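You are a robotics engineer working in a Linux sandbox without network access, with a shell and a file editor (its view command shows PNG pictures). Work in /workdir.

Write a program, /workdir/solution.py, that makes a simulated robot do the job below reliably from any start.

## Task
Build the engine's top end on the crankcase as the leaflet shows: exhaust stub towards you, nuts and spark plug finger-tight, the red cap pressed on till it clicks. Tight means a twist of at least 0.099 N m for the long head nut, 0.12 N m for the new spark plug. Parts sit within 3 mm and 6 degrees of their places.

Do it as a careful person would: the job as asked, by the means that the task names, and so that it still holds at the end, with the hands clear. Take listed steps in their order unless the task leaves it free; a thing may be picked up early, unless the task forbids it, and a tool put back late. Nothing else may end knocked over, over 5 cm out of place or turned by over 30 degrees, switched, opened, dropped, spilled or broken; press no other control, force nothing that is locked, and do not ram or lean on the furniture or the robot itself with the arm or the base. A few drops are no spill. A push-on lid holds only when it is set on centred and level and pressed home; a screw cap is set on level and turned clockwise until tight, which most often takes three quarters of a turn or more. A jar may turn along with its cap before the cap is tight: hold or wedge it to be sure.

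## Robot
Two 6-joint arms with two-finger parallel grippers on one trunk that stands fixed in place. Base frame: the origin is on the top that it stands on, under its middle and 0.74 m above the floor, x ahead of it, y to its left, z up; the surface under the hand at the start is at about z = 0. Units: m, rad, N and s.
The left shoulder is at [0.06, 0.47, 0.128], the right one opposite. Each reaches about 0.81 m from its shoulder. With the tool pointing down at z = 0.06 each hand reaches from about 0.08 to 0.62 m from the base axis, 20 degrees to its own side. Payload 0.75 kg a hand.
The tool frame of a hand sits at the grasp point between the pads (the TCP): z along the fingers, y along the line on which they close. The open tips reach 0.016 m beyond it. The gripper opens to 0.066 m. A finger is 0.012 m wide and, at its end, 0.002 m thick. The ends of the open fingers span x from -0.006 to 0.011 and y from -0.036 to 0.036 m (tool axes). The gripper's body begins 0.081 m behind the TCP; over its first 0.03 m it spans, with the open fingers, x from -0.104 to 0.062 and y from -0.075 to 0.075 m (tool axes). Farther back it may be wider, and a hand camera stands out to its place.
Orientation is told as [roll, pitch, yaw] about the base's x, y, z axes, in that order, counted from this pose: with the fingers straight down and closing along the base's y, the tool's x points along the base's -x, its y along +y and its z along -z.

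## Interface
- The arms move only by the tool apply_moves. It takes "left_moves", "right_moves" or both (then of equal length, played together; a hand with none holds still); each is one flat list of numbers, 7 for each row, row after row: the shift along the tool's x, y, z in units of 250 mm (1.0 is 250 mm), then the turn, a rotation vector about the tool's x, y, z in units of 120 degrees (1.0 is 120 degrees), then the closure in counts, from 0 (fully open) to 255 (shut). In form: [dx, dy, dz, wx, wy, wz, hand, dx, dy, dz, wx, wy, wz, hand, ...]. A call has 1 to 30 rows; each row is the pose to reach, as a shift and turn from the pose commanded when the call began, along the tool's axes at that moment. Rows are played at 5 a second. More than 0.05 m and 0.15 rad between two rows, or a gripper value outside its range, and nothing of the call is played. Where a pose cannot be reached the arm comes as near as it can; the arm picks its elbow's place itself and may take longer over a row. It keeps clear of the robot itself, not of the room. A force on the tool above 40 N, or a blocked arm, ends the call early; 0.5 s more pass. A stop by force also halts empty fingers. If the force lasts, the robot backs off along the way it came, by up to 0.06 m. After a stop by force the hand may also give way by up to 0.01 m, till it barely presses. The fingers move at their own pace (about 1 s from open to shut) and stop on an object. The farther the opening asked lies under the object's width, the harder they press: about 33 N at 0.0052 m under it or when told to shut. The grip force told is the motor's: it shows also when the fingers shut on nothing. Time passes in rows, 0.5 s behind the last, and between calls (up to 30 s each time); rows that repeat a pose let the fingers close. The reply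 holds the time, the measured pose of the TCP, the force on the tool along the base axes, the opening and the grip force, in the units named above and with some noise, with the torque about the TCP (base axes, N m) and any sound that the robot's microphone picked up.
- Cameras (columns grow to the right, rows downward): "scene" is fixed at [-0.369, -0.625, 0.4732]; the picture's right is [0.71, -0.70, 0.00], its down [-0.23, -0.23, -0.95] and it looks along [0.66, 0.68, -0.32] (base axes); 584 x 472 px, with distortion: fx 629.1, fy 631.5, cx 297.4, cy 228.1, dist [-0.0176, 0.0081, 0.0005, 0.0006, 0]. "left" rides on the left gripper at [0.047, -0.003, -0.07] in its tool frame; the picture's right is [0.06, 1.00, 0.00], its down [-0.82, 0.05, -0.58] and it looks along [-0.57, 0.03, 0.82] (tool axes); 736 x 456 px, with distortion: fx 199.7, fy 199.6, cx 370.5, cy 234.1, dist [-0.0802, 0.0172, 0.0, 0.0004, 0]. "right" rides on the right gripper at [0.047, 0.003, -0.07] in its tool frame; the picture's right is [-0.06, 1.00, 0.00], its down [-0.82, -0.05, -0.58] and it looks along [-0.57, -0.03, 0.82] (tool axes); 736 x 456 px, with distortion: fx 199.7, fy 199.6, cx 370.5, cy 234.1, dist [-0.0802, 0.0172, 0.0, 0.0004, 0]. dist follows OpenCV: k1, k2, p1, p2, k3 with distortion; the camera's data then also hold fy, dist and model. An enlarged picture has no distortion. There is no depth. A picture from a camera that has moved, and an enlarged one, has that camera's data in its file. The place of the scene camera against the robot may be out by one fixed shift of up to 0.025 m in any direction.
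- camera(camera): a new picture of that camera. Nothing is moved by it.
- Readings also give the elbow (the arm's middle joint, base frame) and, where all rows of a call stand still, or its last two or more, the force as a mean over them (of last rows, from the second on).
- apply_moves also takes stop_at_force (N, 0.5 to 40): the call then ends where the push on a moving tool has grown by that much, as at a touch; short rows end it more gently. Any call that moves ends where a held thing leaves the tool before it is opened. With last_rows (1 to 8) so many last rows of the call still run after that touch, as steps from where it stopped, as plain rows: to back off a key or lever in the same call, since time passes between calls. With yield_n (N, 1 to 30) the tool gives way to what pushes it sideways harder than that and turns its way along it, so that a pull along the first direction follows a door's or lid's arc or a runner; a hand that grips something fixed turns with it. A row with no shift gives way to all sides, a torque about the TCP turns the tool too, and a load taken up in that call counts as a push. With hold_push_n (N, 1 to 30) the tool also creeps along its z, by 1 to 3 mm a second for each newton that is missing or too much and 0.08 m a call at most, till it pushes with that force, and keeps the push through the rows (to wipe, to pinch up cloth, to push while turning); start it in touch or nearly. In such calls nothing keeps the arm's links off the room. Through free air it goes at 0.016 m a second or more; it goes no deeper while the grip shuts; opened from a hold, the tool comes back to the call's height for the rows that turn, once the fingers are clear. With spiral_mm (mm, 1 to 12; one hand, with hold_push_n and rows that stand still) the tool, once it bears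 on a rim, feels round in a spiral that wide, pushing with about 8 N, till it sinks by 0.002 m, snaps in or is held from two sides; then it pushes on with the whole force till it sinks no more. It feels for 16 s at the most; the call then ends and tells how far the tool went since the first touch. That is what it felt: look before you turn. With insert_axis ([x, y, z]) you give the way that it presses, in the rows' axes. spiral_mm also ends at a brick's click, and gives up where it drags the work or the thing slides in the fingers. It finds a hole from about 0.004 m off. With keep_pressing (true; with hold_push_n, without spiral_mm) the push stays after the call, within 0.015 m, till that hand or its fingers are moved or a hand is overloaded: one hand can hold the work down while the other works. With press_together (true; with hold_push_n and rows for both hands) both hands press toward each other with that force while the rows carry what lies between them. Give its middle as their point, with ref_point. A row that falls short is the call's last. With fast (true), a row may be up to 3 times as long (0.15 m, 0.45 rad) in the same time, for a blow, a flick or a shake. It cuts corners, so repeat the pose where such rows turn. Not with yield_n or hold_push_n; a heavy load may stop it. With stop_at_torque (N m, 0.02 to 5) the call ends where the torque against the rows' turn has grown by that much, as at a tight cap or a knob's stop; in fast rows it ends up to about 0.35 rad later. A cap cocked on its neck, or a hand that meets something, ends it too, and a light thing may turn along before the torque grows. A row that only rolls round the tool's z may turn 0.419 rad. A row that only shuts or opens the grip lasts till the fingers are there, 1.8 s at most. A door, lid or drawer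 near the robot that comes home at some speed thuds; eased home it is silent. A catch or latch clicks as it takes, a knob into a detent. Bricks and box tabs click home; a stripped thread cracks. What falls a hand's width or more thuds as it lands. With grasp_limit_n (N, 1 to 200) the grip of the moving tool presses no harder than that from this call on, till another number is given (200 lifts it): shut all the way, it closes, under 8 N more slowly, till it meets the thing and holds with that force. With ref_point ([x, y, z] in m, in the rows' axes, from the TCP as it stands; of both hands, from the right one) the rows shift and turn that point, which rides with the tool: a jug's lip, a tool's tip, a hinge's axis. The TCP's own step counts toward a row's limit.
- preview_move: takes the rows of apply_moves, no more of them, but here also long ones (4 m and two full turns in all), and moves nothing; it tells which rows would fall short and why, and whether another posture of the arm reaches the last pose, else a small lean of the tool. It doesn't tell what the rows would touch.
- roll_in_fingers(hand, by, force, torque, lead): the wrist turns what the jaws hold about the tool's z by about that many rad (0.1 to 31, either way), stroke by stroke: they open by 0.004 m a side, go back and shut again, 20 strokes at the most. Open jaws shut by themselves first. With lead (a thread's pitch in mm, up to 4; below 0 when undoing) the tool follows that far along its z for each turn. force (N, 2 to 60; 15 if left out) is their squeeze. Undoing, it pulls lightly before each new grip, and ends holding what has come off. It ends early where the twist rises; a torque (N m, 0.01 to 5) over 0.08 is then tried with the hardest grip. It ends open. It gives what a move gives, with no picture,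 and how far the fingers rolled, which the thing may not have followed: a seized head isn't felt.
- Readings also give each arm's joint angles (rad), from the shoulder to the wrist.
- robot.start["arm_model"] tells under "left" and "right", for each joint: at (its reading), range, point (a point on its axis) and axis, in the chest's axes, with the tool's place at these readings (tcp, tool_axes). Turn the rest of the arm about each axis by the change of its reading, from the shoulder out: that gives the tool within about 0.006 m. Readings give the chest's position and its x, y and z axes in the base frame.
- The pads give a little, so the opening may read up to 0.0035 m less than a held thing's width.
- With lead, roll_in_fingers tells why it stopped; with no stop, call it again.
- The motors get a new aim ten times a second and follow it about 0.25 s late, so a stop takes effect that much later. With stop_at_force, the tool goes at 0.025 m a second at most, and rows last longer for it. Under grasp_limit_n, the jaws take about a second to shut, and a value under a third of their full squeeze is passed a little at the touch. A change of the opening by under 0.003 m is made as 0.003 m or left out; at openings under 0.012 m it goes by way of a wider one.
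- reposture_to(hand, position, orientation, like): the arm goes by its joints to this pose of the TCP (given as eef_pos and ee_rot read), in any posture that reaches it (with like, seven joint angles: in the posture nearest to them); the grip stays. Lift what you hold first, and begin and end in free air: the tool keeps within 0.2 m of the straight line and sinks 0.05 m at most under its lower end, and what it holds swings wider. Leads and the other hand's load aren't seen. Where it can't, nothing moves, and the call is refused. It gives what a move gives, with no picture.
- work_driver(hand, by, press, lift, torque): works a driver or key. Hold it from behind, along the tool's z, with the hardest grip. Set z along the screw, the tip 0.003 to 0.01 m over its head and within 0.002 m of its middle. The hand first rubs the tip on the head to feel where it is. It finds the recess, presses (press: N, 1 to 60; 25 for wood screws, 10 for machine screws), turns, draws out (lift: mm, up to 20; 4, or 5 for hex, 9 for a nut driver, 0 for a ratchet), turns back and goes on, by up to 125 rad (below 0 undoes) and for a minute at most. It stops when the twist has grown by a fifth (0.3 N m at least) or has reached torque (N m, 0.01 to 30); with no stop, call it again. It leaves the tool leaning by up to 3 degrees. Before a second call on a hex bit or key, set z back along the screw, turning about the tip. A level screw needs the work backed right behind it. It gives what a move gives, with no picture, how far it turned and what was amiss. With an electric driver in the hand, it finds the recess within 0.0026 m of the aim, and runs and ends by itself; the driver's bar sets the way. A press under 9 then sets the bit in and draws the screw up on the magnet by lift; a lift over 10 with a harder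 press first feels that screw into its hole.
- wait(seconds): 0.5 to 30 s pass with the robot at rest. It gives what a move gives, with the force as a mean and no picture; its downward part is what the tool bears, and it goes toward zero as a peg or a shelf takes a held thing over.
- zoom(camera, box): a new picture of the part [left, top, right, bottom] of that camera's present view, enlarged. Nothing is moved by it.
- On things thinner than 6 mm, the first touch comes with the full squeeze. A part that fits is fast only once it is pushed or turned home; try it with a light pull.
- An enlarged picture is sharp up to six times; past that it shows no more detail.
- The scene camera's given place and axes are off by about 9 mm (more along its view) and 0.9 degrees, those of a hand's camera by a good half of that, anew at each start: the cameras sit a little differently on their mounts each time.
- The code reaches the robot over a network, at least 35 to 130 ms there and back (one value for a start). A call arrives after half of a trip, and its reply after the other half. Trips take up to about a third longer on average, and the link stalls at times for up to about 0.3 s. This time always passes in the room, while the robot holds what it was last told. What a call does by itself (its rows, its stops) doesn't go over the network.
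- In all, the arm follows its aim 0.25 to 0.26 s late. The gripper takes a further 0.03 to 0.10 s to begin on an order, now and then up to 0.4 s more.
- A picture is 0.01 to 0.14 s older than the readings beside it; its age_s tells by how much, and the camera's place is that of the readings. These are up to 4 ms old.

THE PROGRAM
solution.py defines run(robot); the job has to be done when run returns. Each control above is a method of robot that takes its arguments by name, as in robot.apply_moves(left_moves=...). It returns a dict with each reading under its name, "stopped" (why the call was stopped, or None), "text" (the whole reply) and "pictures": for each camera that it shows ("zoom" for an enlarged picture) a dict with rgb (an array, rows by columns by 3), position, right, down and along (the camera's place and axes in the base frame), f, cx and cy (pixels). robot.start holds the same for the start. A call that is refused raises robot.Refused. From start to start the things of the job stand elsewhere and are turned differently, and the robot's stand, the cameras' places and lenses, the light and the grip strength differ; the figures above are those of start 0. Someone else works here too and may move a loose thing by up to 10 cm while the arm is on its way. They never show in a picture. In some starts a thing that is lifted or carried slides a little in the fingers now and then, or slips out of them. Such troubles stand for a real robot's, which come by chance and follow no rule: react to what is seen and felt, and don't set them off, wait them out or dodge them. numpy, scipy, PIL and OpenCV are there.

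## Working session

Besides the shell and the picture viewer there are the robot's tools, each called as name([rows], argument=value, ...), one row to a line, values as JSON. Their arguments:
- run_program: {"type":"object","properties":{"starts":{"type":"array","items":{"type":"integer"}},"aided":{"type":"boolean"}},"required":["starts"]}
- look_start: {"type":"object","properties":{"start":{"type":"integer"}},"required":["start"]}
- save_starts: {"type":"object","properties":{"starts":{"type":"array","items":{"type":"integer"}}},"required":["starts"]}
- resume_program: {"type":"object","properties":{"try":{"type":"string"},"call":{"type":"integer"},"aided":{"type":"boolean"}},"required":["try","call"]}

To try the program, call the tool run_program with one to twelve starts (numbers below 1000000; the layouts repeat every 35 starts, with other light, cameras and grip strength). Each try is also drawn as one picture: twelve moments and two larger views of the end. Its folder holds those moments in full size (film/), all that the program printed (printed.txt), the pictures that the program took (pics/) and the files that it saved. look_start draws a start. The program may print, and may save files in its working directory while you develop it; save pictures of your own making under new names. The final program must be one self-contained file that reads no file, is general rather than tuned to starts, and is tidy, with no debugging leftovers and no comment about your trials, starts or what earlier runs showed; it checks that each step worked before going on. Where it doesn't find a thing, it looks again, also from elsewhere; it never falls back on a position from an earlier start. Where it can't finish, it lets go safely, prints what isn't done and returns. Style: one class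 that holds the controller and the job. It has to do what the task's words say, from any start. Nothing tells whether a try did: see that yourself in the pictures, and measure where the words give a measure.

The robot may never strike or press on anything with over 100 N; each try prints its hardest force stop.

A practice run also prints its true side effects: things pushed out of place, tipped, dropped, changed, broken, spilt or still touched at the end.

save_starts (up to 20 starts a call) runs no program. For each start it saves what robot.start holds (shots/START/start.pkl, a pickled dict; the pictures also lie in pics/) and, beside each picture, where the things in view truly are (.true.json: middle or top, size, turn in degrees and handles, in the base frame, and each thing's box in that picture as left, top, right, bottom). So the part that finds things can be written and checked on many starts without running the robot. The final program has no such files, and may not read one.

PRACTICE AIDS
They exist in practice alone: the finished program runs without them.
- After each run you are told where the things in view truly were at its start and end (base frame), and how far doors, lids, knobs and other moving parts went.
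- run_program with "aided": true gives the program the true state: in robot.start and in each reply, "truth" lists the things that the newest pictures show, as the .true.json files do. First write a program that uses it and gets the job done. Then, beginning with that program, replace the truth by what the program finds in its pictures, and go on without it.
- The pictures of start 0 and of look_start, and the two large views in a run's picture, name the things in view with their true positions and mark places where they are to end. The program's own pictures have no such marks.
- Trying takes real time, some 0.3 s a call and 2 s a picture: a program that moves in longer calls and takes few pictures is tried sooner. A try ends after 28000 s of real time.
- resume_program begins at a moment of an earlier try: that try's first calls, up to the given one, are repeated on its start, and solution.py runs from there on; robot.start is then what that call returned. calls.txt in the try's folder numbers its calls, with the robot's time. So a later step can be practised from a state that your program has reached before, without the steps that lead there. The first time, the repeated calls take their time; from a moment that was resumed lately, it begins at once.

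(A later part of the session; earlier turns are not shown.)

```bash
cd /workdir && cat src/c_arm.py src/d_calib.py
```

```text
class EngineBuilder:
    """The controller of the two arms and the job that they do."""

    def __init__(self, robot):
        self.robot = robot
        self.reading = robot.start
        self.arms = {}
        for hand in SIDE:
            told = self.told_pose(hand)
            shot = robot.start["pictures"][hand]
            self.arms[hand] = Record(aim=told, closure=0, errors=np.zeros(len(ERROR_SPREAD)), held=None, grip=None,
                                     lag=np.zeros((2, 6)), lens=self.lens_of(shot),
                                     mount=inverse(told) @ self.told_camera(shot))
        self.things = [thing("mast", frame())] + [thing("arm base", frame(shoulder_of(hand) * [1, 1, 0])) for hand in SIDE]

    def note(self, *words):
        pass

    # ---- readings and the arms' own errors ----

    def told_pose(self, hand):
        axes = Rotation.from_euler("xyz", self.reading[hand + "_ee_rot"]).as_matrix() @ POINT_DOWN
        return frame(self.reading[hand + "_eef_pos"], axes)

    @staticmethod
    def told_camera(shot):
        axes = np.array([shot["right"], shot["down"], shot["along"]], float).T
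        return frame(shot["position"], Rotation.from_matrix(axes).as_matrix())

    @staticmethod
    def joint_signs(hand):
        return np.array([-SIDE[hand], 1, 1, -SIDE[hand], 1, -SIDE[hand]])

    def told_joints(self, hand):
        return np.delete(self.reading[hand + "_joint angles"], 2) * self.joint_signs(hand)

    def joint_errors(self, hand, q, errors=None):
        """What the joints truly stand off their readings: fixed offsets, and sag under the arm's weight."""
        errors = self.arms[hand].errors if errors is None else errors
        pose, elbow, wrist = linkage(hand, q)
        out = np.array([np.cos(q[0]), np.sin(q[0]), 0])
        bend = np.zeros(6)
        bend[1] = errors[12] * ((wrist - shoulder_of(hand)) @ out - 0.4) / 0.4
        bend[2] = errors[13] * ((wrist - elbow) @ out - 0.28) / 0.28
        bend[4] = errors[14] * (about_z(q[0]) @ about_y(q[1] + q[2]) @ about_z(q[3]))[:, 1] @ np.cross(UP, pose[:3, 2])
        return errors[:6] + bend

    def footing(self, hand, errors=None):
        """How the arm's base is shifted and tilted."""
        errors = self.arms[hand].errors if errors is None else errors
        return frame(shoulder_of(hand) + errors[15:18], turn([*errors[18:20], 0])) @ frame(-shoulder_of(hand))

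    def true_tool(self, hand, q, errors=None):
        return self.footing(hand, errors) @ tool_at(hand, q + self.joint_errors(hand, q, errors))

    def true_camera(self, hand, q, errors=None):
        errors = self.arms[hand].errors if errors is None else errors
        return self.true_tool(hand, q, errors) @ nudged(self.arms[hand].mount, errors[6:12])

    def tool(self, hand):
        """Where the tool truly is."""
        return self.true_tool(hand, self.told_joints(hand))

    def joints_for(self, hand, pose):
        """The joint readings at which the tool truly has this pose."""
        q = joints_at(hand, inverse(self.footing(hand)) @ pose)
        return q - self.joint_errors(hand, q - self.arms[hand].errors[:6])

    # ---- moving ----

    def play(self, hand, path, **options):
        """Plays joint readings as rows; tells why the arm was stopped, or None."""
        arm = self.arms[hand]
        poses = [tool_at(hand, q) for q in path]
        for first in range(0, len(poses), 30):
            rows = []
            for pose in poses[first:first + 30]:
                step = inverse(arm.aim) @ pose
                rows += [*step[:3, 3] / 0.25, *turn_of(step[:3, :3]) / np.radians(120), arm.closure]
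            self.reading = self.robot.apply_moves(**{hand + "_moves": [float(v) for v in rows]}, **options)
            arm.aim = pose
            if self.reading["stopped"]:
                arm.aim = tool_at(hand, self.aim_for(hand, self.told_joints(hand), 0))
                self.note("stopped", hand, self.reading["stopped"])
                return self.reading["stopped"]
        return None

    def anchor(self, hand, q):
        """Sends an arm to joint readings in absolute terms, so that its commanded pose is known again."""
        pose = tool_at(hand, q)
        like = np.insert(q * self.joint_signs(hand), 2, 0.0)
        angles = Rotation.from_matrix(pose[:3, :3] @ POINT_DOWN).as_euler("xyz")
        self.reading = self.robot.reposture_to(hand=hand, position=pose[:3, 3].tolist(), orientation=angles.tolist(), like=like.tolist())
        self.arms[hand].aim = pose

    def rows_along(self, hand, corners, pace=1.0):
        """Joint readings from the present aim through the corners, spaced so that each makes one row."""
        last = joints_at(hand, self.arms[hand].aim)
        rows = []
        for corner in corners:
            count = 1
            while True:
                leg = [last + (corner - last) * k / count for k in range(count + 1)]
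                poses = [tool_at(hand, q) for q in leg]
                steps = np.array([step_between(a, b) for a, b in zip(poses, poses[1:])])
                excess = max(np.linalg.norm(steps[:, :3], axis=1).max() / 0.046,
                             np.linalg.norm(steps[:, 3:], axis=1).max() / 0.14,
                             np.abs(corner - last).max() / count / 0.2) / pace
                if excess <= 1:
                    break
                count = max(count + 1, int(count * excess))
            rows += leg[1:]
            last = corner
        return rows

    # ---- pictures ----

    @staticmethod
    def lens_of(shot):
        height, width = np.shape(shot["rgb"])[:2]
        return dict(fx=shot["f"], fy=shot.get("fy", shot["f"]), cx=shot["cx"], cy=shot["cy"], dist=shot.get("dist"),
                    size=np.array([width, height]))

    def picture(self, hand, box=None):
        if box is None:
            shot = self.robot.camera(camera=hand)["pictures"][hand]
        else:
            shot = self.robot.zoom(camera=hand, box=[int(round(v)) for v in box])["pictures"]["zoom"]
        q = self.told_joints(hand)
        return Record(rgb=np.asarray(shot["rgb"], np.uint8), hand=hand, joints=q, pose=self.true_camera(hand, q),
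                      fingers=fingers_of(self.tool(hand), self.opening(hand) + 4 * MM * (self.arms[hand].held is not None)),
                      **self.lens_of(shot))

    def view(self, hand, q=None):
        """What a hand's camera would see at the joint readings q, or sees now."""
        return Record(pose=self.true_camera(hand, self.told_joints(hand) if q is None else q), **self.arms[hand].lens)

    def close_up(self, hand, points, margin):
        """An enlarged picture that shows the points and a margin round them."""
        view = self.view(hand)
        pixels = project(view, np.reshape(points, (-1, 1, 3)) + margin * np.r_[view.pose[:3, :2].T, -view.pose[:3, :2].T])
        pixels = np.clip(pixels.reshape(-1, 2), 0, view.size)
        share = np.clip((np.ptp(pixels, axis=0) / view.size).max(), 1 / 6, 1)
        corner = np.clip((pixels.min(0) + pixels.max(0)) / 2 - share * view.size / 2, 0, (1 - share) * view.size)
        return self.picture(hand, [*corner, *(corner + share * view.size)])

    # ---- calibration on the bench top's pattern ----

    def survey_poses(self, hand):
        """Tool poses high over the bench that see all of it and turn every joint."""
        stations = [(0.30, 0.46, 0.25, 0, 10, 0), (0.41, 0.46, 0.26, 20, 10, -20), (0.42, 0.38, 0.27, 30, 5, -140),
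                    (0.42, 0.26, 0.27, 25, -20, -130), (0.40, 0.10, 0.26, 10, -20, -30), (0.31, 0.20, 0.29, 0, 20, 40),
                    (0.30, 0.06, 0.26, 0, -15, 20), (0.20, 0.06, 0.26, -5, -15, -60), (0.17, 0.10, 0.25, -25, -5, -130),
                    (0.16, 0.24, 0.25, -10, 0, -170), (0.24, 0.20, 0.27, 0, -40, -120), (0.32, 0.28, 0.29, 45, -10, -10),
                    (0.22, 0.30, 0.28, -15, 15, 50), (0.14, 0.22, 0.27, -30, 10, 0), (0.30, 0.36, 0.27, 25, 35, -60)]
        poses = []
        for x, y, z, ahead, outward, yaw in stations:
            lean = turn(np.radians([outward * SIDE[hand], -ahead, 0]))
            poses.append(frame([x, y * SIDE[hand], z], lean @ about_z(np.radians(yaw) * SIDE[hand]) @ POINT_DOWN))
        return poses

    def park_pose(self, hand):
        return frame([0.27, 0.47 * SIDE[hand], 0.28], POINT_DOWN)

    def swing_to(self, hand, pose):
        q = self.joints_for(hand, pose)
        self.play(hand, self.rows_along(hand, [q]) + [q])

    def survey(self):
        pictures = []
        for hand in SIDE:
            self.swing_to(hand, self.park_pose(hand))
        for hand in SIDE:
            for pose in self.survey_poses(hand):
                self.swing_to(hand, pose)
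                pictures.append(self.picture(hand))
            self.swing_to(hand, self.park_pose(hand))
        return pictures

    @staticmethod
    def tint(rgb):
        """Colour without brightness: the logarithms of red and of blue over green."""
        level = np.log(rgb.astype(np.float32) + 6)
        return np.stack([level[..., 0] - level[..., 1], level[..., 2] - level[..., 1]], -1)

    def bench_mask(self, picture):
        tint = self.tint(cv2.GaussianBlur(picture.rgb, (0, 0), 1.0))
        return np.linalg.norm(tint - self.arms[picture.hand].bench_tint, axis=-1) < 0.14

    def learn_bench_tint(self, hand, pictures):
        """The bench's green is the commonest colour in the upper part of a hand's pictures."""
        tints = np.concatenate([self.tint(cv2.GaussianBlur(p.rgb[:170, 150:-150], (0, 0), 1.5))[::3, ::3].reshape(-1, 2)
                                for p in pictures if p.hand == hand])
        counts, reds, blues = np.histogram2d(*tints.T, bins=100, range=[[-1, 1], [-1, 1]])
        red, blue = np.unravel_index(cv2.GaussianBlur(counts, (0, 0), 2).argmax(), counts.shape)
        self.arms[hand].bench_tint = np.float32([reds[red] + 0.01, blues[blue] + 0.01])

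    def bench_pattern(self, picture, grid):
        """The bench's mottling as seen from above, where it shows, and how finely it is resolved there."""
        rays = grid - picture.pose[:3, 3].astype(np.float32)
        distance = np.linalg.norm(rays, axis=-1)
        steep = picture.pose[2, 3] / distance
        pixels = project(picture, grid)
        clear = cv2.erode(self.bench_mask(picture).astype(np.uint8), np.ones((5, 5), np.uint8))
        mask = (sample(clear, pixels) * (rays @ picture.pose[:3, 2] > 0.4 * distance) * (steep > 0.42)).astype(np.float32)
        level = sample(np.log(picture.rgb.mean(-1, dtype=np.float32) + 5), pixels) * mask
        fine, coarse = (cv2.GaussianBlur(level, (0, 0), s) / (cv2.GaussianBlur(mask, (0, 0), s) + 1e-4) for s in (1.2, 6))
        return np.clip(fine - coarse, -0.12, 0.12) * mask, mask, steep / distance

    def match_patches(self, pictures, reach):
        """Finds the same patches of bench in several pictures: their places, and each sighting's ray."""
        cell, half = 1.5 * MM, 16
        x, y = np.meshgrid(np.arange(0.66, -0.06, -cell), np.arange(0.62, -0.62, -cell), indexing="ij")
        grid = np.stack([x, y, 0 * x], -1).astype(np.float32)
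        edge = half + reach + 1
        spots = np.s_[edge:-edge:18, edge:-edge:18]
        patterns, covers, merits = [], [], []
        for picture in pictures:
            pattern, mask, detail = self.bench_pattern(picture, grid)
            patterns.append((pattern * 1000).astype(np.int8))
            covers.append(cv2.blur(mask, (2 * half + 1, 2 * half + 1))[spots])
            merits.append(detail[spots] * covers[-1] ** 4)
        covers, merits = np.array(covers) > 0.75, np.array(merits)
        places, sightings = [], []
        for a, b in np.argwhere(covers.sum(0) >= 2):
            i, j = edge + 18 * a, edge + 18 * b
            best = np.argmax(merits[:, a, b] * covers[:, a, b])
            patch = patterns[best][i - half:i + half + 1, j - half:j + half + 1].astype(np.float32)
            found = [(best, np.zeros(2))]
            for k in np.flatnonzero(covers[:, a, b]):
                window = patterns[k][i - edge + 1:i + edge, j - edge + 1:j + edge].astype(np.float32)
                fit = cv2.matchTemplate(window, patch, cv2.TM_CCOEFF_NORMED)
                r, c = np.unravel_index(fit.argmax(), fit.shape)
                if k != best and fit[r, c] > 0.55 and 0 < r < 2 * reach and 0 < c < 2 * reach:
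                    found.append((k, np.array([r + peak_offset(*fit[r - 1:r + 2, c]),
                                               c + peak_offset(*fit[r, c - 1:c + 2])]) - reach))
            if len(found) > 1:
                for k, offset in found:
                    ray = grid[i, j] - [*(offset * cell), 0] - pictures[k].pose[:3, 3]
                    sightings.append((k, len(places), *unit(ray) @ pictures[k].pose[:3, :3]))
                places.append(grid[i, j, :2])
        if len(places) < 30:
            raise Trouble("the bench top shows too little pattern to calibrate the arms on")
        return np.array(places, float), np.array(sightings)

    def adjust_errors(self, pictures, places, sightings, noise):
        """Bundle adjustment of the arms' errors, a little play for each picture, and the patches' places."""
        view, place = sightings[:, 0].astype(int), sightings[:, 1].astype(int)
        count, hands, each = len(pictures), list(SIDE), len(ERROR_SPREAD)
        spread = np.r_[ERROR_SPREAD, ERROR_SPREAD, np.tile([0.25 * MM] * 3 + [0.001] * 3, count)]
        values = np.r_[self.arms["left"].errors, self.arms["right"].errors, np.zeros(6 * count)]
        for k in range(12):
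            chain = np.zeros((6 * count, len(values)))
            chain[:, 2 * each:] = np.eye(6 * count)
            for n, picture in enumerate(pictures):
                first = each * hands.index(picture.hand)
                errors = values[first:first + each]
                pose = self.true_camera(picture.hand, picture.joints, errors)
                picture.pose = nudged(pose, values[2 * each + 6 * n:][:6])
                if k % 4 == 0:
                    picture.slopes = np.array([step_between(pose, self.true_camera(picture.hand, picture.joints, errors + d))
                                               for d in 1e-5 * np.eye(each)]).T / 1e-5
                chain[6 * n:6 * n + 6, first:first + each] = picture.slopes
            poses = np.array([picture.pose for picture in pictures])[view]
            seen = np.einsum("nij,nj->ni", poses[:, :3, :3], sightings[:, 2:])
            across = unit(np.cross(seen, UP))
            tangents = np.stack([across, np.cross(seen, across) / np.abs(seen[:, 2:])], 1)
            rays = np.c_[places[place], np.zeros(len(place))] - poses[:, :3, 3]
            distance = np.linalg.norm(rays, axis=1)[:, None, None]
            miss = np.einsum("nki,ni->nk", tangents, unit(rays))
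            by_place = (tangents - miss[..., None] * unit(rays)[:, None]) / distance
            size = np.linalg.norm(miss, axis=1)
            weight = 1 / noise / np.sqrt(1 + (size / max(noise, 0.03 * 0.6 ** k)) ** 2)
            slopes = np.concatenate([-by_place, np.cross(tangents, unit(rays)[:, None]), by_place[..., :2]], 2)
            columns = np.c_[6 * view[:, None] + np.arange(6), 6 * count + 2 * place[:, None] + np.arange(2)]
            jacobian = sparse.csr_matrix(((slopes * weight[:, None, None]).ravel(),
                                          (np.repeat(np.arange(2 * len(view)), 8), np.repeat(columns, 2, 0).ravel())),
                                         shape=(2 * len(view), 6 * count + 2 * len(places)))
            jacobian = jacobian @ sparse.block_diag([chain, sparse.eye(2 * len(places))], "csr")
            prior = np.r_[1 / spread ** 2, np.ones(2 * len(places))]
            gradient = jacobian.T @ (miss * weight[:, None]).ravel() + prior * np.r_[values, np.zeros(2 * len(places))]
            step = -sparse.linalg.spsolve((jacobian.T @ jacobian + sparse.diags(prior)).tocsc(), gradient)
            values += step[:len(values)]
            places += step[len(values):].reshape(-1, 2)
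        self.arms["left"].errors, self.arms["right"].errors = values[:each], values[each:2 * each]
        self.note("calib", len(places), len(view), np.median(size).round(5), (size < 0.004).mean().round(2),
                  "play", (values[2 * each:].reshape(-1, 6).std(0) * 1e3).round(2))
        return np.mean(size < 0.004)

    def calibrate(self, pictures):
        for hand in SIDE:
            self.learn_bench_tint(hand, pictures)
        for reach, noise in ((26, 0.006), (12, 0.003), (4, 0.0016)):
            agreement = self.adjust_errors(pictures, *self.match_patches(pictures, reach), noise)
        return agreement > 0.6
```

```bash
cd /workdir && cat src/e_sight.py src/f_chart.py
```

```text
    # ---- fitting a thing's edges to pictures ----

    @staticmethod
    def visible_edges(item, picture, others, reach):
        """The edge points that a picture shows of a thing, with their directions along and across."""
        eye, edges = picture.pose[:3, 3], item.shape.edges
        places, along, radius = carry(item.pose, edges[:, :3]), edges[:, 3:6] @ item.pose[:3, :3].T, edges[:, 6:]
        towards = eye - places
        towards -= along * (towards * along).sum(1, keepdims=True)
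        share = np.minimum(np.abs(radius) / np.linalg.norm(towards, axis=1, keepdims=True), 1)
        places = places + np.abs(radius) * share * unit(towards) + radius * np.sqrt(1 - share ** 2) * np.cross(along, unit(towards))
        rays = unit(places - eye)
        pixels = project(picture, places)
        across = np.cross(rays, along)
        shown = ((pixels > 4).all(1) & (pixels < picture.size - 4).all(1) & (rays @ picture.pose[:3, 2] > 0.4)
                 & (np.linalg.norm(across, axis=1) > 0.15))
        blockers = [(item, -0.3 * MM)] + [(finger, 0.5 * MM) for finger in picture.fingers]
        for blocker, growth in blockers + [(other, min(reach / 3, 1.0 * MM)) for other in others]:
            shown[shown] = ~hidden_by(blocker, eye, places[shown] - rays[shown] * max(0, 3 * growth), growth)
        return places[shown], along[shown], unit(across[shown])

    @staticmethod
    def edge_peaks(picture, places, along, across, offsets):
        """How clear an edge lies at each offset across each edge point, and its exact offset."""
        step = offsets[1] - offsets[0]
        pixel = np.median((places - picture.pose[:3, 3]) @ picture.pose[:3, 2]) / picture.fx
        span = max(step, 1.1 * pixel, 0.14 * MM)
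        spots = places[:, None] + across[:, None] * offsets[:, None]
        pixels = [project(picture, spots + sign * span * across[:, None] + slide * span * along[:, None])
                  for sign in (1, -1) for slide in (-1.2, 1.2)]
        low = np.clip(np.min(pixels, (0, 1, 2)) - 8, 0, picture.size - 2).astype(int)
        high = np.clip(np.max(pixels, (0, 1, 2)) + 8, low + 2, picture.size).astype(int)
        patch = np.log(picture.rgb[low[1]:high[1], low[0]:high[0]].astype(np.float32) + 14)
        patch = cv2.GaussianBlur(patch, (0, 0), 0.6 * span / pixel)
        a, b, c, d = (sample(patch, p - low, cv2.BORDER_REPLICATE) for p in pixels)
        change = (a + b - c - d) / 2
        contrast = np.sqrt(change.mean(-1) ** 2 + 5 * change.var(-1))
        before, after = np.roll(contrast, 1, 1), np.roll(contrast, -1, 1)
        peak = (contrast > before) & (contrast >= after)
        peak[:, [0, -1]] = False
        exact = offsets + step * np.clip(peak_offset(before, contrast, after), -0.5, 0.5)
        return peak * contrast ** 2 / (contrast ** 2 + 0.09 ** 2), exact, pixel

    def fit(self, item, pictures, play, reach, others=()):
        """Moves a thing, within its play, onto the edges in the pictures; tells what share of its own they bear out."""
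        start, middle = item.pose, middle_of(item)
        amounts = np.zeros(play.shape[1])
        trials = np.random.default_rng(0).uniform(-1, 1, (1500, len(amounts)))
        trials *= np.linspace(0, 1, len(trials))[:, None] ** 0.25
        support = 0.0
        for reach in (reach, *np.geomspace(reach, 1.2 * MM, 2 + int(np.log2(reach / MM)))):
            offsets = np.linspace(-reach, reach, 33)
            found = []
            for picture in pictures:
                places, along, across = self.visible_edges(item, picture, others, reach)
                if len(places) > 3:
                    strength, exact, pixel = self.edge_peaks(picture, places, along, across, offsets)
                    slopes = np.c_[across, np.cross(places - middle_of(item), across)] @ play
                    found.append((strength, exact, slopes, np.full((len(places), 1), max(reach / 8, 0.2 * MM, 0.5 * pixel))))
            if not found:
                return 0.0
            strength, exact, slopes, width = (np.concatenate(part) for part in zip(*found))
            change = np.zeros(len(amounts))
            if reach > 2 * MM:
                table = cv2.GaussianBlur(strength.astype(np.float32), (13, 1), 1.8)
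                table = np.pad(table - table.mean(1, keepdims=True), ((0, 0), (1, 1)))[::1 + len(table) // 400]
                steps = trials * np.minimum(2.5, 0.5 * reach / (slopes.std(0) + np.abs(slopes.mean(0)) + 1e-9))
                columns = np.rint(slopes[::1 + len(slopes) // 400] @ steps.T * 16 / reach).astype(int) + 17
                merit = np.take_along_axis(table, np.clip(columns, 0, 34), 1).mean(0)
                change = steps[np.argmax(merit - 0.0015 * ((amounts + steps) ** 2).sum(1))]
            for _ in range(5):
                miss = exact - (slopes @ change)[:, None]
                likely = strength * np.exp(-0.5 * (miss / width) ** 2)
                weight = likely / (likely.sum(1, keepdims=True) + 0.15) / (3 * width) ** 2
                normal = slopes.T @ (slopes * weight.sum(1, keepdims=True)) + np.eye(len(amounts))
                change = change + np.linalg.solve(normal, slopes.T @ (weight * miss).sum(1) - amounts - change)
            amounts += change
            item.pose = nudged(frame(middle), play @ amounts) @ frame(-middle) @ start
            support = likely.max(1).sum() / max(len(likely), 0.2 * len(item.shape.edges) * len(pictures))
        return support

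    # ---- finding the things ----

    @staticmethod
    def unblocked(picture, blockers):
        """A mask of the pixels that show neither the fingers nor anything high of the blockers."""
        mask = np.ones(picture.rgb.shape[:2], np.uint8)
        clouds = [carry(finger.pose, FINGER_BALLS[:, :3]) for finger in picture.fingers]
        for cloud in clouds + [carry(item.pose, solid) for item in blockers for solid in item.shape.solids]:
            cloud = cloud[unit(cloud - picture.pose[:3, 3]) @ picture.pose[:3, 2] > 0.2]
            if len(cloud) > 2 and cloud[:, 2].max() > 9.5 * MM:
                cv2.fillConvexPoly(mask, cv2.convexHull(np.clip(project(picture, cloud), -5e3, 5e3).astype(np.int32)), 0)
        return cv2.erode(mask, np.ones((3, 3), np.uint8))

    def chart(self, pictures, cell, height, blockers=()):
        """The bench from above: the cells' places, the logarithm of their colour over the bench's, and their edges' run."""
        x, y = np.meshgrid(np.arange(*BENCH_AREA[:2], cell), np.arange(*BENCH_AREA[2:], cell), indexing="ij")
        grid = np.stack([x, y, np.full(x.shape, height)], -1).astype(np.float32)
        total, weights = np.zeros(grid.shape, np.float32), np.full(x.shape, 1e-7, np.float32)
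        for picture in pictures:
            clear = self.unblocked(picture, blockers)
            level = np.log(picture.rgb.astype(np.float32) + 6)
            bench = self.bench_mask(picture) & (clear > 0)
            if bench.sum() < 500:
                continue
            part = np.s_[:, slice(*np.searchsorted(y[0], picture.pose[1, 3] + np.array([-0.3, 0.3])))]
            rays = grid[part] - picture.pose[:3, 3].astype(np.float32)
            distance = np.linalg.norm(rays, axis=-1)
            pixels = project(picture, grid[part])
            weight = sample(clear, pixels) * (rays @ picture.pose[:3, 2] > 0.4 * distance)
            weight = cv2.erode(weight.astype(np.float32), np.ones((3, 3))) * (rays[..., 2] / distance) ** 16 * (0.3 / distance) ** 2
            total[part] += sample(level - np.median(level[bench][::7], 0), pixels) * weight[..., None]
            weights[part] += weight
        colours, seen = total / weights[..., None], cv2.erode(np.float32(weights > 1e-4), np.ones((3, 3)))
        smooth = cv2.GaussianBlur(colours, (0, 0), 0.7)
        doubled = ((np.gradient(smooth, axis=0) + 1j * np.gradient(smooth, axis=1)) ** 2).sum(-1) * seen
        doubled /= np.abs(doubled) + 0.02
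        return Record(grid=grid, cell=cell, colours=colours, seen=seen,
                      edges=cv2.GaussianBlur(np.float32(np.stack([doubled.real, doubled.imag], -1)), (0, 0), 0.7))

    @staticmethod
    def best_views(pictures, point, count):
        """The pictures that show a point most nearly from above."""
        def merit(picture):
            eye, pixel = picture.pose[:3, 3], project(picture, point)
            if (pixel < 25).any() or (pixel > picture.size - 25).any() or unit(point - eye) @ picture.pose[:3, 2] < 0.4:
                return 0.0
            covered = any(hidden_by(finger, eye, point[None], 5 * MM)[0] for finger in picture.fingers)
            return 0.0 if covered else unit(eye - point)[2] ** 3 * picture.fx / np.linalg.norm(eye - point)
        return [picture for picture in sorted(pictures, key=merit, reverse=True)[:count] if merit(picture) > 0]

    @staticmethod
    def matches(chart, field, stencil, yaws, count, apart):
        """The places and turns at which a stencil (a function of the turn) best matches a field of the chart."""
        best, best_yaw = np.full(field.shape[:2], -1.0, np.float32), np.zeros(field.shape[:2])
        for yaw in yaws:
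            template = stencil(yaw)
            half = len(template) // 2
            match = cv2.matchTemplate(cv2.copyMakeBorder(field, *[half] * 4, cv2.BORDER_CONSTANT), template, cv2.TM_CCORR)
            best_yaw[match > best] = yaw
            best = np.maximum(best, match)
        found = []
        for _ in range(count):
            i, j = np.unravel_index(best.argmax(), best.shape)
            found.append((best[i, j], chart.grid[i, j, :2].astype(float), best_yaw[i, j]))
            cv2.circle(best, (int(j), int(i)), int(apart / chart.cell), -1.0, -1)
        return found

    def outline_matches(self, kind, chart, count):
        """Where a large thing's edges best match those of the chart."""
        height, depth, alike = LARGE[kind]
        edges = SHAPES[kind].edges
        edges = edges[(np.abs(edges[:, 2] / MM - height) < depth + 0.1) & (edges[:, 6] == 0)]
        half = int(np.linalg.norm(edges[:, :2], axis=1).max() / chart.cell) + 2

        def stencil(yaw):
            rows, columns = np.rint(edges[:, :3] @ about_z(yaw).T / chart.cell).astype(int).T[:2] + half
            across = 2 * (np.arctan2(edges[:, 4], edges[:, 3]) + yaw) + np.pi
            template = np.zeros((2 * half + 1, 2 * half + 1, 2), np.float32)
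            np.add.at(template, (rows, columns), np.c_[np.cos(across), np.sin(across)] / len(edges))
            return template

        return self.matches(chart, chart.edges, stencil, np.arange(0, 2 * np.pi / alike, min(0.07, 2.0 / half)), count, 0.04)

    @staticmethod
    def draw(canvas, item, corner, cell, value, solids=slice(None)):
        """Paints a thing, as seen from above, on a chart's field."""
        for solid in item.shape.solids[solids]:
            spots = (carry(item.pose, solid)[:, 1::-1] - corner[1::-1]) / cell
            cv2.fillConvexPoly(canvas, cv2.convexHull(np.rint(spots * 16).astype(np.int32)), value, shift=4)
        return canvas

    def patch_matches(self, kind, lying, chart, field, count):
        """Where a small thing's outline is best filled by a field of the chart, with nothing round it."""
        half = int((SHAPES[kind].radius + 5 * MM) / chart.cell)

        def stencil(yaw):
            item = thing(kind, frame(axes=about_z(yaw) @ about_y(lying * np.pi / 2)) @ frame(-SHAPES[kind].middle))
            inside = self.draw(np.zeros((2 * half + 1,) * 2, np.float32), item, np.full(2, -half * chart.cell), chart.cell, 1.0)
            around = cv2.dilate(inside, np.ones((7, 7))) - cv2.dilate(inside, np.ones((3, 3)))
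            return inside / inside.sum() - around / around.sum()

        yaws = np.arange(0, np.pi * (1 + (kind == "plug")), np.pi / 18) if lying else [0.0]
        return self.matches(chart, field, stencil, yaws, count, 0.014)

    def ground(self, points):
        """The height of the bench, the crankcase's plate or the board under the points."""
        heights = np.zeros(len(points))
        for item in self.things:
            if item.kind in ("crankcase", "board"):
                extent = item.shape.solids[0].max(0)
                heights[(np.abs(carry(inverse(item.pose), points)[:, :2]) < extent[:2]).all(1)] = extent[2]
        return heights

    def resting(self, kind, place, yaw, lying=False, roll=0.0):
        """A small thing as it comes to rest with its middle over a place."""
        edges, options = SHAPES[kind].edges, []
        for pitch in np.radians(np.arange(-30, 31, 2) if lying else [0]):
            pose = frame([*place, 0], about_z(yaw) @ about_y(lying * np.pi / 2 + pitch) @ about_z(roll)) @ frame(-SHAPES[kind].middle)
            points = carry(pose, edges[:, :3])
            lift = (self.ground(points) - points[:, 2] + lying * np.abs(edges[:, 6])).max()
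            options.append((lift + 4 * MM * abs(pitch), shifted(pose, lift * UP)))
        return thing(kind, min(options, key=lambda option: option[0])[1])

    @staticmethod
    def play_of(item, shift):
        """How far a resting thing may be off, given how far its place may be."""
        if item.pose[2, 2] > 0.7:
            return freedom([shift, shift, min(shift, 1)], [0, 0, 0 if item.kind in ("dowel", "washer", "cap") else 1.5 * shift])
        axis = item.pose[:3, 2]
        level = unit(np.cross(UP, axis))
        leaning = 1 + 2 * (abs(axis[2]) > 0.05)
        return freedom([shift, shift, min(shift, 1)], [2 * leaning * (item.kind in ("nut", "plug")), leaning, 2 * shift],
                       np.c_[axis, level, np.cross(axis, level)])

    def best_fit(self, rivals, pictures, shift=3):
        """Of several guesses at a thing, the one that the pictures bear out best."""
        views = self.best_views(pictures, middle_of(rivals[0]), 3)
        for item in rivals:
            others = [other for other in self.things if np.linalg.norm(middle_of(other) - middle_of(item)) < other.shape.radius + 0.1]
            item.support = self.fit(item, views, self.play_of(item, shift), 2 * shift * MM, others)
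        return max(rivals, key=lambda item: item.support)

    def find_fixtures(self, pictures):
        """Finds the crankcase and the leaflet, which stay where they are."""
        for kind in ("leaflet", "crankcase"):
            _, place, yaw = self.outline_matches(kind, self.chart(pictures, 2 * MM, LARGE[kind][0] * MM), 1)[0]
            self.things.append(thing(kind, frame([*place, 0], about_z(yaw + np.pi * (np.cos(yaw) < 0)))))
        self.engine = self.things[-1]
        support = self.fit(self.engine, self.best_views(pictures, middle_of(self.engine), 6), freedom([3, 3, 0], [0, 0, 3]), 6 * MM)
        self.note("engine", support, self.engine.pose[:3, 3], self.engine.pose[1, 0])
        if support < 0.3:
            raise Trouble("the crankcase was not found")

    def is_taken(self, item):
        """Whether a thing would lie in another one."""
        middle = middle_of(item)
        return any(distance_to(other, middle[None])[0] < (-3 * MM if other.kind == "board" else 3 * MM) for other in self.things)

    def stub_likeness(self, barrel, pictures):
        """How much the place of the exhaust stub has the colour of the barrel's top."""
        stub = carry(barrel.pose, np.array([(x, y, 45) for x in (-52, -58, -64) for y in (-6, 0, 6)]) * MM)
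        top = carry(barrel.pose, np.c_[circle(30), np.full(75, 70)] * MM)
        likeness = [0.0]
        for picture in self.best_views(pictures, stub[4], 4):
            shown = ~hidden_by(thing("barrel", barrel.pose @ frame(axes=about_z(np.pi))), picture.pose[:3, 3], stub)
            if shown.any():
                tints = [self.tint(sample(picture.rgb, project(picture, points)[None]))[0] for points in (stub[shown], top)]
                likeness += [*np.exp(-np.sum((tints[0] - np.median(tints[1], 0)) ** 2, -1) / 0.15 ** 2)]
        return np.mean(likeness)

    def find_large(self, kind, pictures):
        feet = (15 * MM, 0) if "gasket" in kind else (0,)
        chart = self.chart(pictures, 2 * MM, LARGE[kind][0] * MM + feet[0], self.things)
        for match, place, yaw in self.outline_matches(kind, chart, 3):
            yaws = yaw + np.arange(0, 2 * np.pi, {"board": np.pi, "barrel": np.pi / 2}.get(kind, 2 * np.pi))
            rivals = [thing(kind, frame([*place, foot], about_z(turned))) for turned in yaws for foot in feet]
            if match < 0.3 or self.is_taken(rivals[0]):
                continue
            item = self.best_fit(rivals, pictures)
            if kind == "barrel":
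                self.note("stub", [(round(rival.support, 2), round(self.stub_likeness(rival, pictures), 2)) for rival in rivals])
                item = max(rivals, key=lambda rival: rival.support + 0.3 * self.stub_likeness(rival, pictures))
            red, _, blue = chart.colours[self.draw(0 * chart.seen, item, chart.grid[0, 0], chart.cell, 1.0) > 0].mean(0)
            self.note(kind, round(match, 2), round(item.support, 2), item.pose[:3, 3], red - blue)
            if item.support > 0.25 and ("gasket" not in kind or (red - blue > 0.45) == (kind == "head gasket")):
                self.things.append(item)
                if item.pose[2, 3] > 8 * MM:
                    holders = [thing("holder", item.pose @ frame(-15 * MM * UP, about_z(yaw))) for yaw in (0, np.pi / 2)]
                    self.things.append(self.best_fit(holders, pictures, 1))
                return

    def oddness(self, chart):
        """How much each cell's colour differs from that of the bench, board or plate round it."""
        levels = self.ground(chart.grid.reshape(-1, 3)).reshape(chart.seen.shape)
        odd = np.zeros(chart.colours.shape, np.float32)
        for level in np.unique(levels):
            inner = (cv2.erode(np.uint8(levels == level), np.ones((3, 3) if level else (7, 7), np.uint8)) * chart.seen) > 0
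            if inner.any():
                usual = np.median(chart.colours[inner], 0)
                plain = np.float32(inner & ((chart.colours - usual).std(-1) < 0.08))[..., None]
                local = cv2.blur((chart.colours - usual) * plain, (25, 25)) / (cv2.blur(plain, (25, 25))[..., None] + 0.02)
                odd[inner] = (chart.colours - usual - local)[inner]
        return odd

    def find_small(self, kind, count, pictures, chart, odd):
        tint = chart.colours[..., ::2] - chart.colours[..., 1:2]
        field = {"cap": 2 * tint[..., 0] - 1.6, "washer": odd.std(-1) / 0.12, "dowel": -odd.mean(-1) / 0.7}.get(kind)
        if field is None:
            field = 1.6 - np.linalg.norm(tint - STEEL_TINT, axis=-1) / 0.2
        known = 1 - chart.seen
        for item in self.things:
            self.draw(known, item, chart.grid[0, 0], chart.cell, 1.0, slice(item.kind in ("crankcase", "board"), None))
        field = np.float32(np.where(cv2.dilate(known, np.ones((3, 3))), 0.3, np.clip(field, 0, 1)))
        self.fields[kind] = field
        guesses = [(0.5, [thing(kind, board.pose @ frame(np.array([*peg, 19]) * MM))])
                   for board in self.things if board.kind == "board" and kind == "washer" for peg in PEGS]
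        for lying in {"washer": [False], "plug": [True]}.get(kind, [True, False]):
            stances = [(0, np.pi / 2)] + [(np.pi, np.pi / 2)] * (kind in ("plug", "cap")) if lying else [(0, 0)]
            stances += [(0, np.pi / 6)] * (kind == "nut" and not lying)
            guesses += [(match, [self.resting(kind, place, yaw + turned, lying, roll) for turned, roll in stances])
                        for match, place, yaw in self.patch_matches(kind, lying, chart, field, count + 4) if match > 0.2]
        found = []
        for match, rivals in guesses:
            found.append(self.best_fit(rivals, pictures))
            found[-1].merit = found[-1].support + 0.5 * match
            found[-1].match = match
        return found

    def look_down(self, hand, x, y):
        """An enlarged picture of the bench from above a place, or None where the camera cannot get there."""
        options = []
        for height in (0.31, 0.35):
            for azimuth in np.arange(0, 2 * np.pi, np.pi / 8):
                axes = about_z(azimuth) @ about_y(0.87) @ POINT_DOWN
                q = self.reach(hand, frame([x, y, height] - axes @ self.arms[hand].mount[:3, 3], axes))
                if q is not None and self.gaps(hand, q, self.opening(hand)).min() > 2.5 * TRAVEL_GAP:
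                    options.append((np.abs(q - self.told_joints(hand)).sum() + 50 * height, q))
        if not options:
            return None
        self.travel(hand, min(options, key=lambda option: option[0])[1])
        view = self.view(hand)
        corner = np.clip(project(view, view.pose[:3, 3] - UP) - view.size * [0.25, 0.29], 0, view.size / 2)
        return self.picture(hand, [*corner, *(corner + view.size / 2)])

    def inspect_bench(self):
        pictures = []
        for hand, rows in (("left", (0.49, 0.33, 0.17)), ("right", (-0.33, -0.16, 0.01))):
            self.park(OTHER[hand])
            self.set_opening(hand, FULL_OPENING)
            for k, y in enumerate(rows):
                pictures += [self.look_down(hand, x, y) for x in (0.13, 0.29, 0.45)[::(-1) ** k]]
        return [picture for picture in pictures if picture is not None]
```

```bash
cd /workdir && cat src/g_move.py src/h_hand.py src/i_job.py
```

```text
    # ---- keeping clear of things ----

    def reach(self, hand, pose):
        """The joint readings for a pose, or None where the arm cannot take it."""
        q = self.joints_for(hand, pose)
        return q if (q > JOINT_LOW).all() and (q < JOINT_HIGH).all() else None

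    def reach_leaning(self, hand, pose):
        """The joint readings for a pose, with the tool leaning towards the shoulder as far as the arm's length demands."""
        axis = unit(np.cross(UP, shoulder_of(hand) - pose[:3, 3]))
        for angle in np.arange(0, 0.7, 0.015):
            q = self.reach(hand, frame(pose[:3, 3], turn(axis * angle) @ pose[:3, :3]))
            if q is not None:
                return q
        return None

    def gaps(self, hand, q, opening, load=None, skip=()):
        """How near the arm and its load (a thing in the tool's frame) come to the bench and to each thing close by."""
        tool = self.true_tool(hand, q)
        _, elbow, wrist = linkage(hand, q + self.arms[hand].errors[:6])
        finger = FINGER_BALLS + [0, opening / 2, 0, 0]
        balls = np.r_[finger, finger * [1, -1, 1, 1], BODY_BALLS]
        if load is not None:
            balls = np.r_[balls, np.pad(carry(load.pose, load.shape.points), ((0, 0), (0, 1)))]
        points = np.r_[carry(tool, balls[:, :3]), np.linspace(wrist, elbow, 7)]
        radii = np.r_[balls[:, 3], np.full(7, 0.045)]
        gaps = [(points[:, 2] - radii).min()]
        for item in self.things:
            if not any(item is other for other in skip):
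                near = np.linalg.norm(points - middle_of(item), axis=1) - radii < item.shape.radius + 0.03
                if near.any():
                    gaps.append((distance_to(item, points[near]) - radii[near]).min())
        return np.array(gaps)

    def opening(self, hand):
        return self.reading[hand + "_opening"]

    def shaft(self, hand, pose, opening, load=None, skip=()):
        """Joint readings from a pose straight up into free air, or None where the hand would touch something."""
        path = []
        for rise in np.arange(0, 0.25, 8 * MM):
            path.append(self.reach_leaning(hand, shifted(pose, rise * UP)))
            if path[-1] is None or self.gaps(hand, path[-1], opening, skip=skip).min() < 0:
                return None
            if self.gaps(hand, path[-1], opening, load).min() > TRAVEL_GAP + 2 * MM:
                return path
        return None

    def route(self, hand, start, goal):
        """Corners of a way between two joint readings that keeps clear of everything."""
        opening, load = self.opening(hand), self.arms[hand].grip
        room = min(TRAVEL_GAP, *(self.gaps(hand, q, opening, load).min() - 2 * MM for q in (start, goal)))

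        def clear(a, b):
            count = int(np.abs(b - a) @ [0.6, 0.6, 0.45, 0.25, 0.25, 0.12] / 0.012) + 2
            shares = np.linspace(0, 1, count)[np.argsort(np.arange(count) * 0.618 % 1)]
            for share in shares:
                wanted = min(2 * TRAVEL_GAP, room + 0.2 * 0.012 * count * min(share, 1 - share))
                if self.gaps(hand, a + (b - a) * share, opening, load).min() < wanted:
                    return False
            return True

        def raised(q, level):
            tucked = np.array([q[0], -0.35, 1.75, 0, 1.6, q[5]])
            return tucked if level == 3 else q - np.array([0, 0.13 * level, 0, 0, 0, 0])

        for a, b in sorted(np.ndindex(4, 4), key=sum):
            corners = [start] + [raised(start, a)] * (a > 0) + [raised(goal, b)] * (b > 0) + [goal]
            if all(clear(*leg) for leg in zip(corners, corners[1:])):
                return corners[1:]
        raise Trouble(f"no clear way for the {hand} arm")

    # ---- moving precisely with joints that stick ----

    def aim_for(self, hand, q, heading):
        """Where joints that move by their heading's sign have to be aimed for friction to leave them at q."""
        outreach = np.linalg.norm((linkage(hand, q)[2] - shoulder_of(hand))[:2])
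        band = JOINT_BAND + JOINT_BAND_BY_OUTREACH * outreach + self.arms[hand].lag
        return q + band.mean(0) + heading * (band[1] - band[0]) / 2

    def learn_lag(self, hand, goal, heading):
        miss = goal - self.told_joints(hand)
        self.note("   lag", hand, "head", heading, "miss", (miss * 1e3).round(0), (self.arms[hand].lag * 1e3).round(0).tolist())
        arm = self.arms[hand]
        arm.lag += np.clip(miss, -0.025, 0.025) * np.abs(heading) * (0.4 + 0.2 * np.array([-heading, heading]))

    def follow(self, hand, path, pace=1.0, **options):
        """Takes the joints through a path of readings; tells why they were stopped, or None."""
        last, heading = self.told_joints(hand), np.zeros(6)
        aims = []
        for q in path:
            moves = np.abs(q - last) > 1.5 * MM
            heading, last = np.where(moves, np.sign(q - last), heading), np.where(moves, q, last)
            aims.append(self.aim_for(hand, q, heading))
        return self.play(hand, self.rows_along(hand, aims, pace), **options)

    def travel(self, hand, goal):
        if self.follow(hand, self.route(hand, self.told_joints(hand), goal)):
            raise Trouble(f"the {hand} arm was stopped on its way")

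    def park(self, hand):
        if np.linalg.norm(self.tool(hand)[:3, 3] - self.park_pose(hand)[:3, 3]) > 0.05:
            self.travel(hand, self.reach(hand, self.park_pose(hand)))

    def correction(self, hand, pose, point, tolerance):
        """What is amiss with the tool's pose, in tolerances, and the joints' change that mends it with the fewest big joints."""
        q, at = self.told_joints(hand), frame(point)
        now = self.tool(hand) @ at
        miss = step_between(now, pose @ at) / tolerance
        slopes = np.array([step_between(now, self.true_tool(hand, q + d) @ at) / tolerance for d in 1e-4 * np.eye(6)]).T / 1e-4
        for joints in ([3, 4, 5], [0, 3, 4, 5], [0, 2, 3, 4, 5], [0, 1, 2, 3, 4, 5]):
            change = np.zeros(6)
            part = slopes[:, joints]
            change[joints] = np.linalg.solve(part.T @ part + 400 * np.eye(len(joints)), part.T @ miss)
            if np.linalg.norm(slopes @ change - miss) < 0.8:
                break
        return miss, np.clip(q + change, JOINT_LOW, JOINT_HIGH) - q

    def step_joints(self, hand, change, learn=True):
        heading = np.sign(change) * (np.abs(change) > 1.0 * MM)
        goal = self.told_joints(hand) + change
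        self.anchor(hand, self.aim_for(hand, goal, heading))
        if learn:
            self.learn_lag(hand, goal, heading)

    def settle(self, hand, pose, point=(0, 0, 0), sideways=0.5 * MM, upwards=1.0 * MM, tilt=0.012, tries=8):
        """Brings the tool to a pose, minding most where a point of its frame lies; tells what is amiss, in tolerances."""
        tolerance = np.array([sideways, sideways, upwards, tilt, tilt, tilt])
        for attempt in range(tries + 1):
            miss, change = self.correction(hand, pose, point, tolerance)
            self.note("  settle", attempt, (miss * tolerance * 1e3).round(1))
            if np.linalg.norm(miss) < 1.2 + 0.08 * attempt or attempt == tries:
                return np.linalg.norm(miss)
            self.step_joints(hand, change)

    def glide(self, hand, pose, spacing=6 * MM, **options):
        """Moves the tool straight to a pose; tells why it was stopped, or None."""
        now = self.tool(hand)
        step = step_between(now, pose)
        count = int(np.linalg.norm(step[:3]) / spacing) + 1
        path = [self.reach_leaning(hand, nudged(now, step * (k + 1) / count)) for k in range(count)]
        if any(q is None for q in path):
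            raise Trouble(f"a place is out of the {hand} arm's reach")
        return self.follow(hand, path, **options)

    def set_opening(self, hand, opening, **options):
        arm = self.arms[hand]
        arm.closure = float(np.clip(255 * (1 - opening / FULL_OPENING), 0, 255))
        self.reading = self.robot.apply_moves(**{hand + "_moves": [0.0] * 6 + [arm.closure]}, **options)

    # ---- grasping ----

    @staticmethod
    def grasp_at(place, azimuth, tilt, depth, width, cost=0.0):
        """The tool's pose in a thing's frame that has the place between the pads, so many millimetres beyond the TCP."""
        pose = frame(np.array(place) * MM, about_z(azimuth) @ about_y(np.radians(tilt)) @ POINT_DOWN)
        return Record(pose=pose @ frame([-3 * MM, 0, -depth * MM]), width=width * MM, opening=(width + 11) * MM, cost=cost)

    def grasps_for(self, item, tilts=(0,)):
        quarters = np.arange(4) * np.pi / 2
        if item.kind in ("base gasket", "head gasket", "barrel"):
            radius, height, depth, width = (29.5, 62, 8, 17.5) if item.kind == "barrel" else (29.5, 1, 13, 17)
            return [self.grasp_at([radius * np.cos(a), radius * np.sin(a), height], a + b, tilt, depth, width, abs(tilt) / 30)
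                    for a in quarters for b in quarters[1::2] for tilt in tilts]
        if item.kind == "head":
            return [self.grasp_at([0, 0, 25], a, tilt, 10, 31, abs(tilt) / 30) for a in quarters[::2] for tilt in tilts]
        station, depth, width = RODS[item.kind]
        if item.pose[2, 2] > 0.7:
            azimuths = np.arange(0, 2 * np.pi, np.pi / (3 if item.kind == "nut" else 12))
        else:
            azimuths = np.arctan2(item.pose[2, 1], item.pose[2, 0]) + quarters[::2]
        return [self.grasp_at([0, 0, station], a, tilt, depth, width, abs(tilt) / 60) for a in azimuths for tilt in tilts]

    def strain(self, hand, pose, opening, skip, rise=0.0):
        """How awkward a pose is for an arm that has to come down to it upright; infinite where it cannot."""
        q, above = self.reach(hand, pose), self.reach(hand, shifted(pose, rise * UP))
        if q is None or above is None or pose[2, 2] > -0.5:
            return np.inf
        gaps = self.gaps(hand, q, opening, skip=skip)
        if gaps.min() < 0.3 * MM:
            return np.inf
        ends = np.minimum(above - JOINT_LOW, JOINT_HIGH - above)
        return np.exp(-gaps / (4 * MM)).sum() * 3 + np.exp(-ends / [0.1, 0.1, 0.2, 0.3, 0.08, 0.2]).sum()

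    def plan(self, item, goals, tilts=(0,), rise=0.0):
        """The best arm, grasp and goal for carrying a thing to one of the goals in one go, or None."""
        known, options = {}, []

        def strain(hand, pose, opening, rise):
            key = (hand, rise, (pose.round(4) + 0.0).tobytes())
            if key not in known:
                known[key] = self.strain(hand, pose, opening, [item], rise)
            return known[key]

        for hand in SIDE:
            for grasp in self.grasps_for(item, tilts):
                cost = grasp.cost + strain(hand, item.pose @ grasp.pose, grasp.opening, 0.0)
                if cost < np.inf:
                    options += [Record(cost=cost + strain(hand, goal @ grasp.pose, grasp.opening, rise), hand=hand, grasp=grasp,
                                       goal=goal) for goal in goals]
        for option in sorted(options, key=lambda option: option.cost)[:60]:
            if option.cost < np.inf and all(self.shaft(option.hand, pose @ option.grasp.pose, option.grasp.opening, skip=[item])
                                            for pose in (item.pose, option.goal)):
                self.note("plan", item.kind, option.hand, round(option.cost, 2), len(known),
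                          self.reach(option.hand, item.pose @ option.grasp.pose), self.reach(option.hand, option.goal @ option.grasp.pose))
                return option
        return None

    def look_at(self, hand, item, play, reach):
        """Fits a thing to a close-up from where the hand is."""
        picture = self.close_up(hand, carry(item.pose, item.shape.points), reach + 1 * MM)
        before = item.pose
        support = self.fit(item, [picture], play, reach, self.near(item, picture))
        self.note("look", item.kind, round(support, 2), (step_between(before, item.pose) * 1e3).round(1))
        self.show(picture, [item])
        return support

    def show(self, picture, items):
        pass

    def near(self, item, picture):
        """The other things that may hide a part of this one in a picture."""
        eye, middle = picture.pose[:3, 3], middle_of(item)
        others = []
        for other in self.things + [self.in_hand(hand) for hand in SIDE if self.arms[hand].held not in (None, item)]:
            share = np.clip((middle_of(other) - eye) @ (middle - eye) / np.sum((middle - eye) ** 2), 0, 1)
            if other is not item and np.linalg.norm(eye + share * (middle - eye) - middle_of(other)) < other.shape.radius + item.shape.radius:
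                others.append(other)
        return others

    def in_hand(self, hand):
        """The held thing, put where the hand has it."""
        arm = self.arms[hand]
        arm.held.pose = self.tool(hand) @ arm.grip.pose
        return arm.held

    def pick(self, hand, item, grasp, force=200):
        arm = self.arms[hand]
        self.set_opening(hand, grasp.opening)
        self.travel(hand, self.shaft(hand, item.pose @ grasp.pose, grasp.opening, skip=[item])[-1])
        spin = 0 if item.pose[2, 2] > 0.7 and item.kind in ("dowel", "washer") else 4
        self.look_at(hand, item, freedom([3, 3, 1], [0, 0, spin]), 7 * MM)
        self.glide(hand, shifted(item.pose @ grasp.pose, 8 * MM * UP))
        self.look_at(hand, item, freedom([1.5, 1.5, 1], [0, 0, spin / 2]), 3 * MM)
        self.glide(hand, item.pose @ grasp.pose)
        self.settle(hand, item.pose @ grasp.pose, sideways=0.7 * MM, upwards=0.7 * MM)
        self.look_at(hand, item, freedom([1, 1, 1], [0, 0, spin / 2]), 2 * MM)
        grip = inverse(self.tool(hand)) @ item.pose
        self.set_opening(hand, 0, grasp_limit_n=force)
        self.note("closed", self.opening(hand), self.reading[hand + "_finger_force"], (step_between(inverse(grasp.pose), grip) * 1e3).round(1))
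        grip[1, 3] -= carry(grip @ grasp.pose, np.zeros(3))[1]
        self.things = [other for other in self.things if other is not item]
        arm.held, arm.grip = item, thing(item.kind, grip)
        self.follow(hand, self.shaft(hand, self.tool(hand), self.opening(hand), arm.grip))

    def look_in_hand(self, hand):
        arm = self.arms[hand]
        item = self.in_hand(hand)
        support = self.look_at(hand, item, freedom([1.5, 0.7, 1], [1.5, 4, 1.5], self.tool(hand)[:3, :3]), 3 * MM)
        arm.grip.pose = inverse(self.tool(hand)) @ item.pose
        return support

    def let_go(self, hand, opening):
        arm = self.arms[hand]
        item = self.in_hand(hand)
        self.set_opening(hand, opening)
        self.things.append(item)
        arm.held = arm.grip = None
        path = self.shaft(hand, self.tool(hand), self.opening(hand), skip=[item])
        self.follow(hand, path)

    def sight_studs(self, hand, reach=4 * MM):
        """Where the engine stands as this arm sees it from where it is."""
        engine = thing("studs", self.engine.pose)
        picture = self.close_up(hand, carry(engine.pose, engine.shape.points), reach)
        support = self.fit(engine, [picture], freedom([2, 2, 1], [0.2, 0.2, 0.7]), reach, [o for o in self.near(engine, picture) if o is not self.engine])
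        self.note("studs", round(support, 2), (step_between(self.engine.pose @ frame([0, 0, .17]), engine.pose @ frame([0, 0, .17])) * 1e3).round(1))
        self.show(picture, [engine])
        return engine.pose

    # ---- the job ----

    def thread_on(self, hand, goal, entry, aside=0.0):
        """Brings the held thing over the studs, in at the entry height, and down to the goal in the engine's frame."""
        arm = self.arms[hand]

        def tool_for(engine, height):
            return engine @ frame([*goal[:2, 3], height], goal[:3, :3]) @ inverse(arm.grip.pose)

        above = tool_for(self.engine.pose, entry + 3 * MM)
        lookout = shifted(above, aside * unit(above[:3, :3] @ arm.grip.pose[:3, 3] * [1, 1, 0]))
        self.travel(hand, self.shaft(hand, lookout, self.opening(hand), arm.grip)[-1])
        engine = self.sight_studs(hand)
        self.look_in_hand(hand)
        foot = arm.grip.pose[:3, 3]
        if aside:
            self.glide(hand, tool_for(engine, entry + 14 * MM))
        self.glide(hand, tool_for(engine, entry + 4 * MM))
        self.settle(hand, tool_for(engine, entry + 3 * MM), foot)
        if not aside:
            engine = self.sight_studs(hand)
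            self.settle(hand, tool_for(engine, entry + 2.5 * MM), foot)
        inside = tool_for(engine, entry - 8 * MM)
        self.step_joints(hand, self.correction(hand, inside, foot, np.array([0.5, 0.5, 1, 12, 12, 12]) * MM)[1], False)
        self.note("entered", (step_between(inside, self.tool(hand)) * 1e3).round(1), self.reading[hand + "_ft_force"])
        return lambda height: tool_for(engine, height)

    def press_dowel(self, dowel, tilts):
        """Presses a dowel home with the fingertips astride its stud."""
        options = []
        for hand in SIDE:
            for azimuth in np.arange(0, 2 * np.pi, np.pi / 12):
                for tilt in tilts:
                    pose = frame(carry(dowel.pose, [0, 0, 14 * MM]), about_z(azimuth) @ about_y(np.radians(tilt)) @ POINT_DOWN)
                    pose = pose @ frame([(-7.5 if tilt else -3.5) * MM, 0, -16 * MM])
                    options.append((self.strain(hand, shifted(pose, -1 * MM * UP), 11 * MM, [dowel], 0.012), hand, pose))
        cost, hand, pose = min(options, key=lambda option: option[0])
        self.note("press", hand, cost)
        return hand, pose
```

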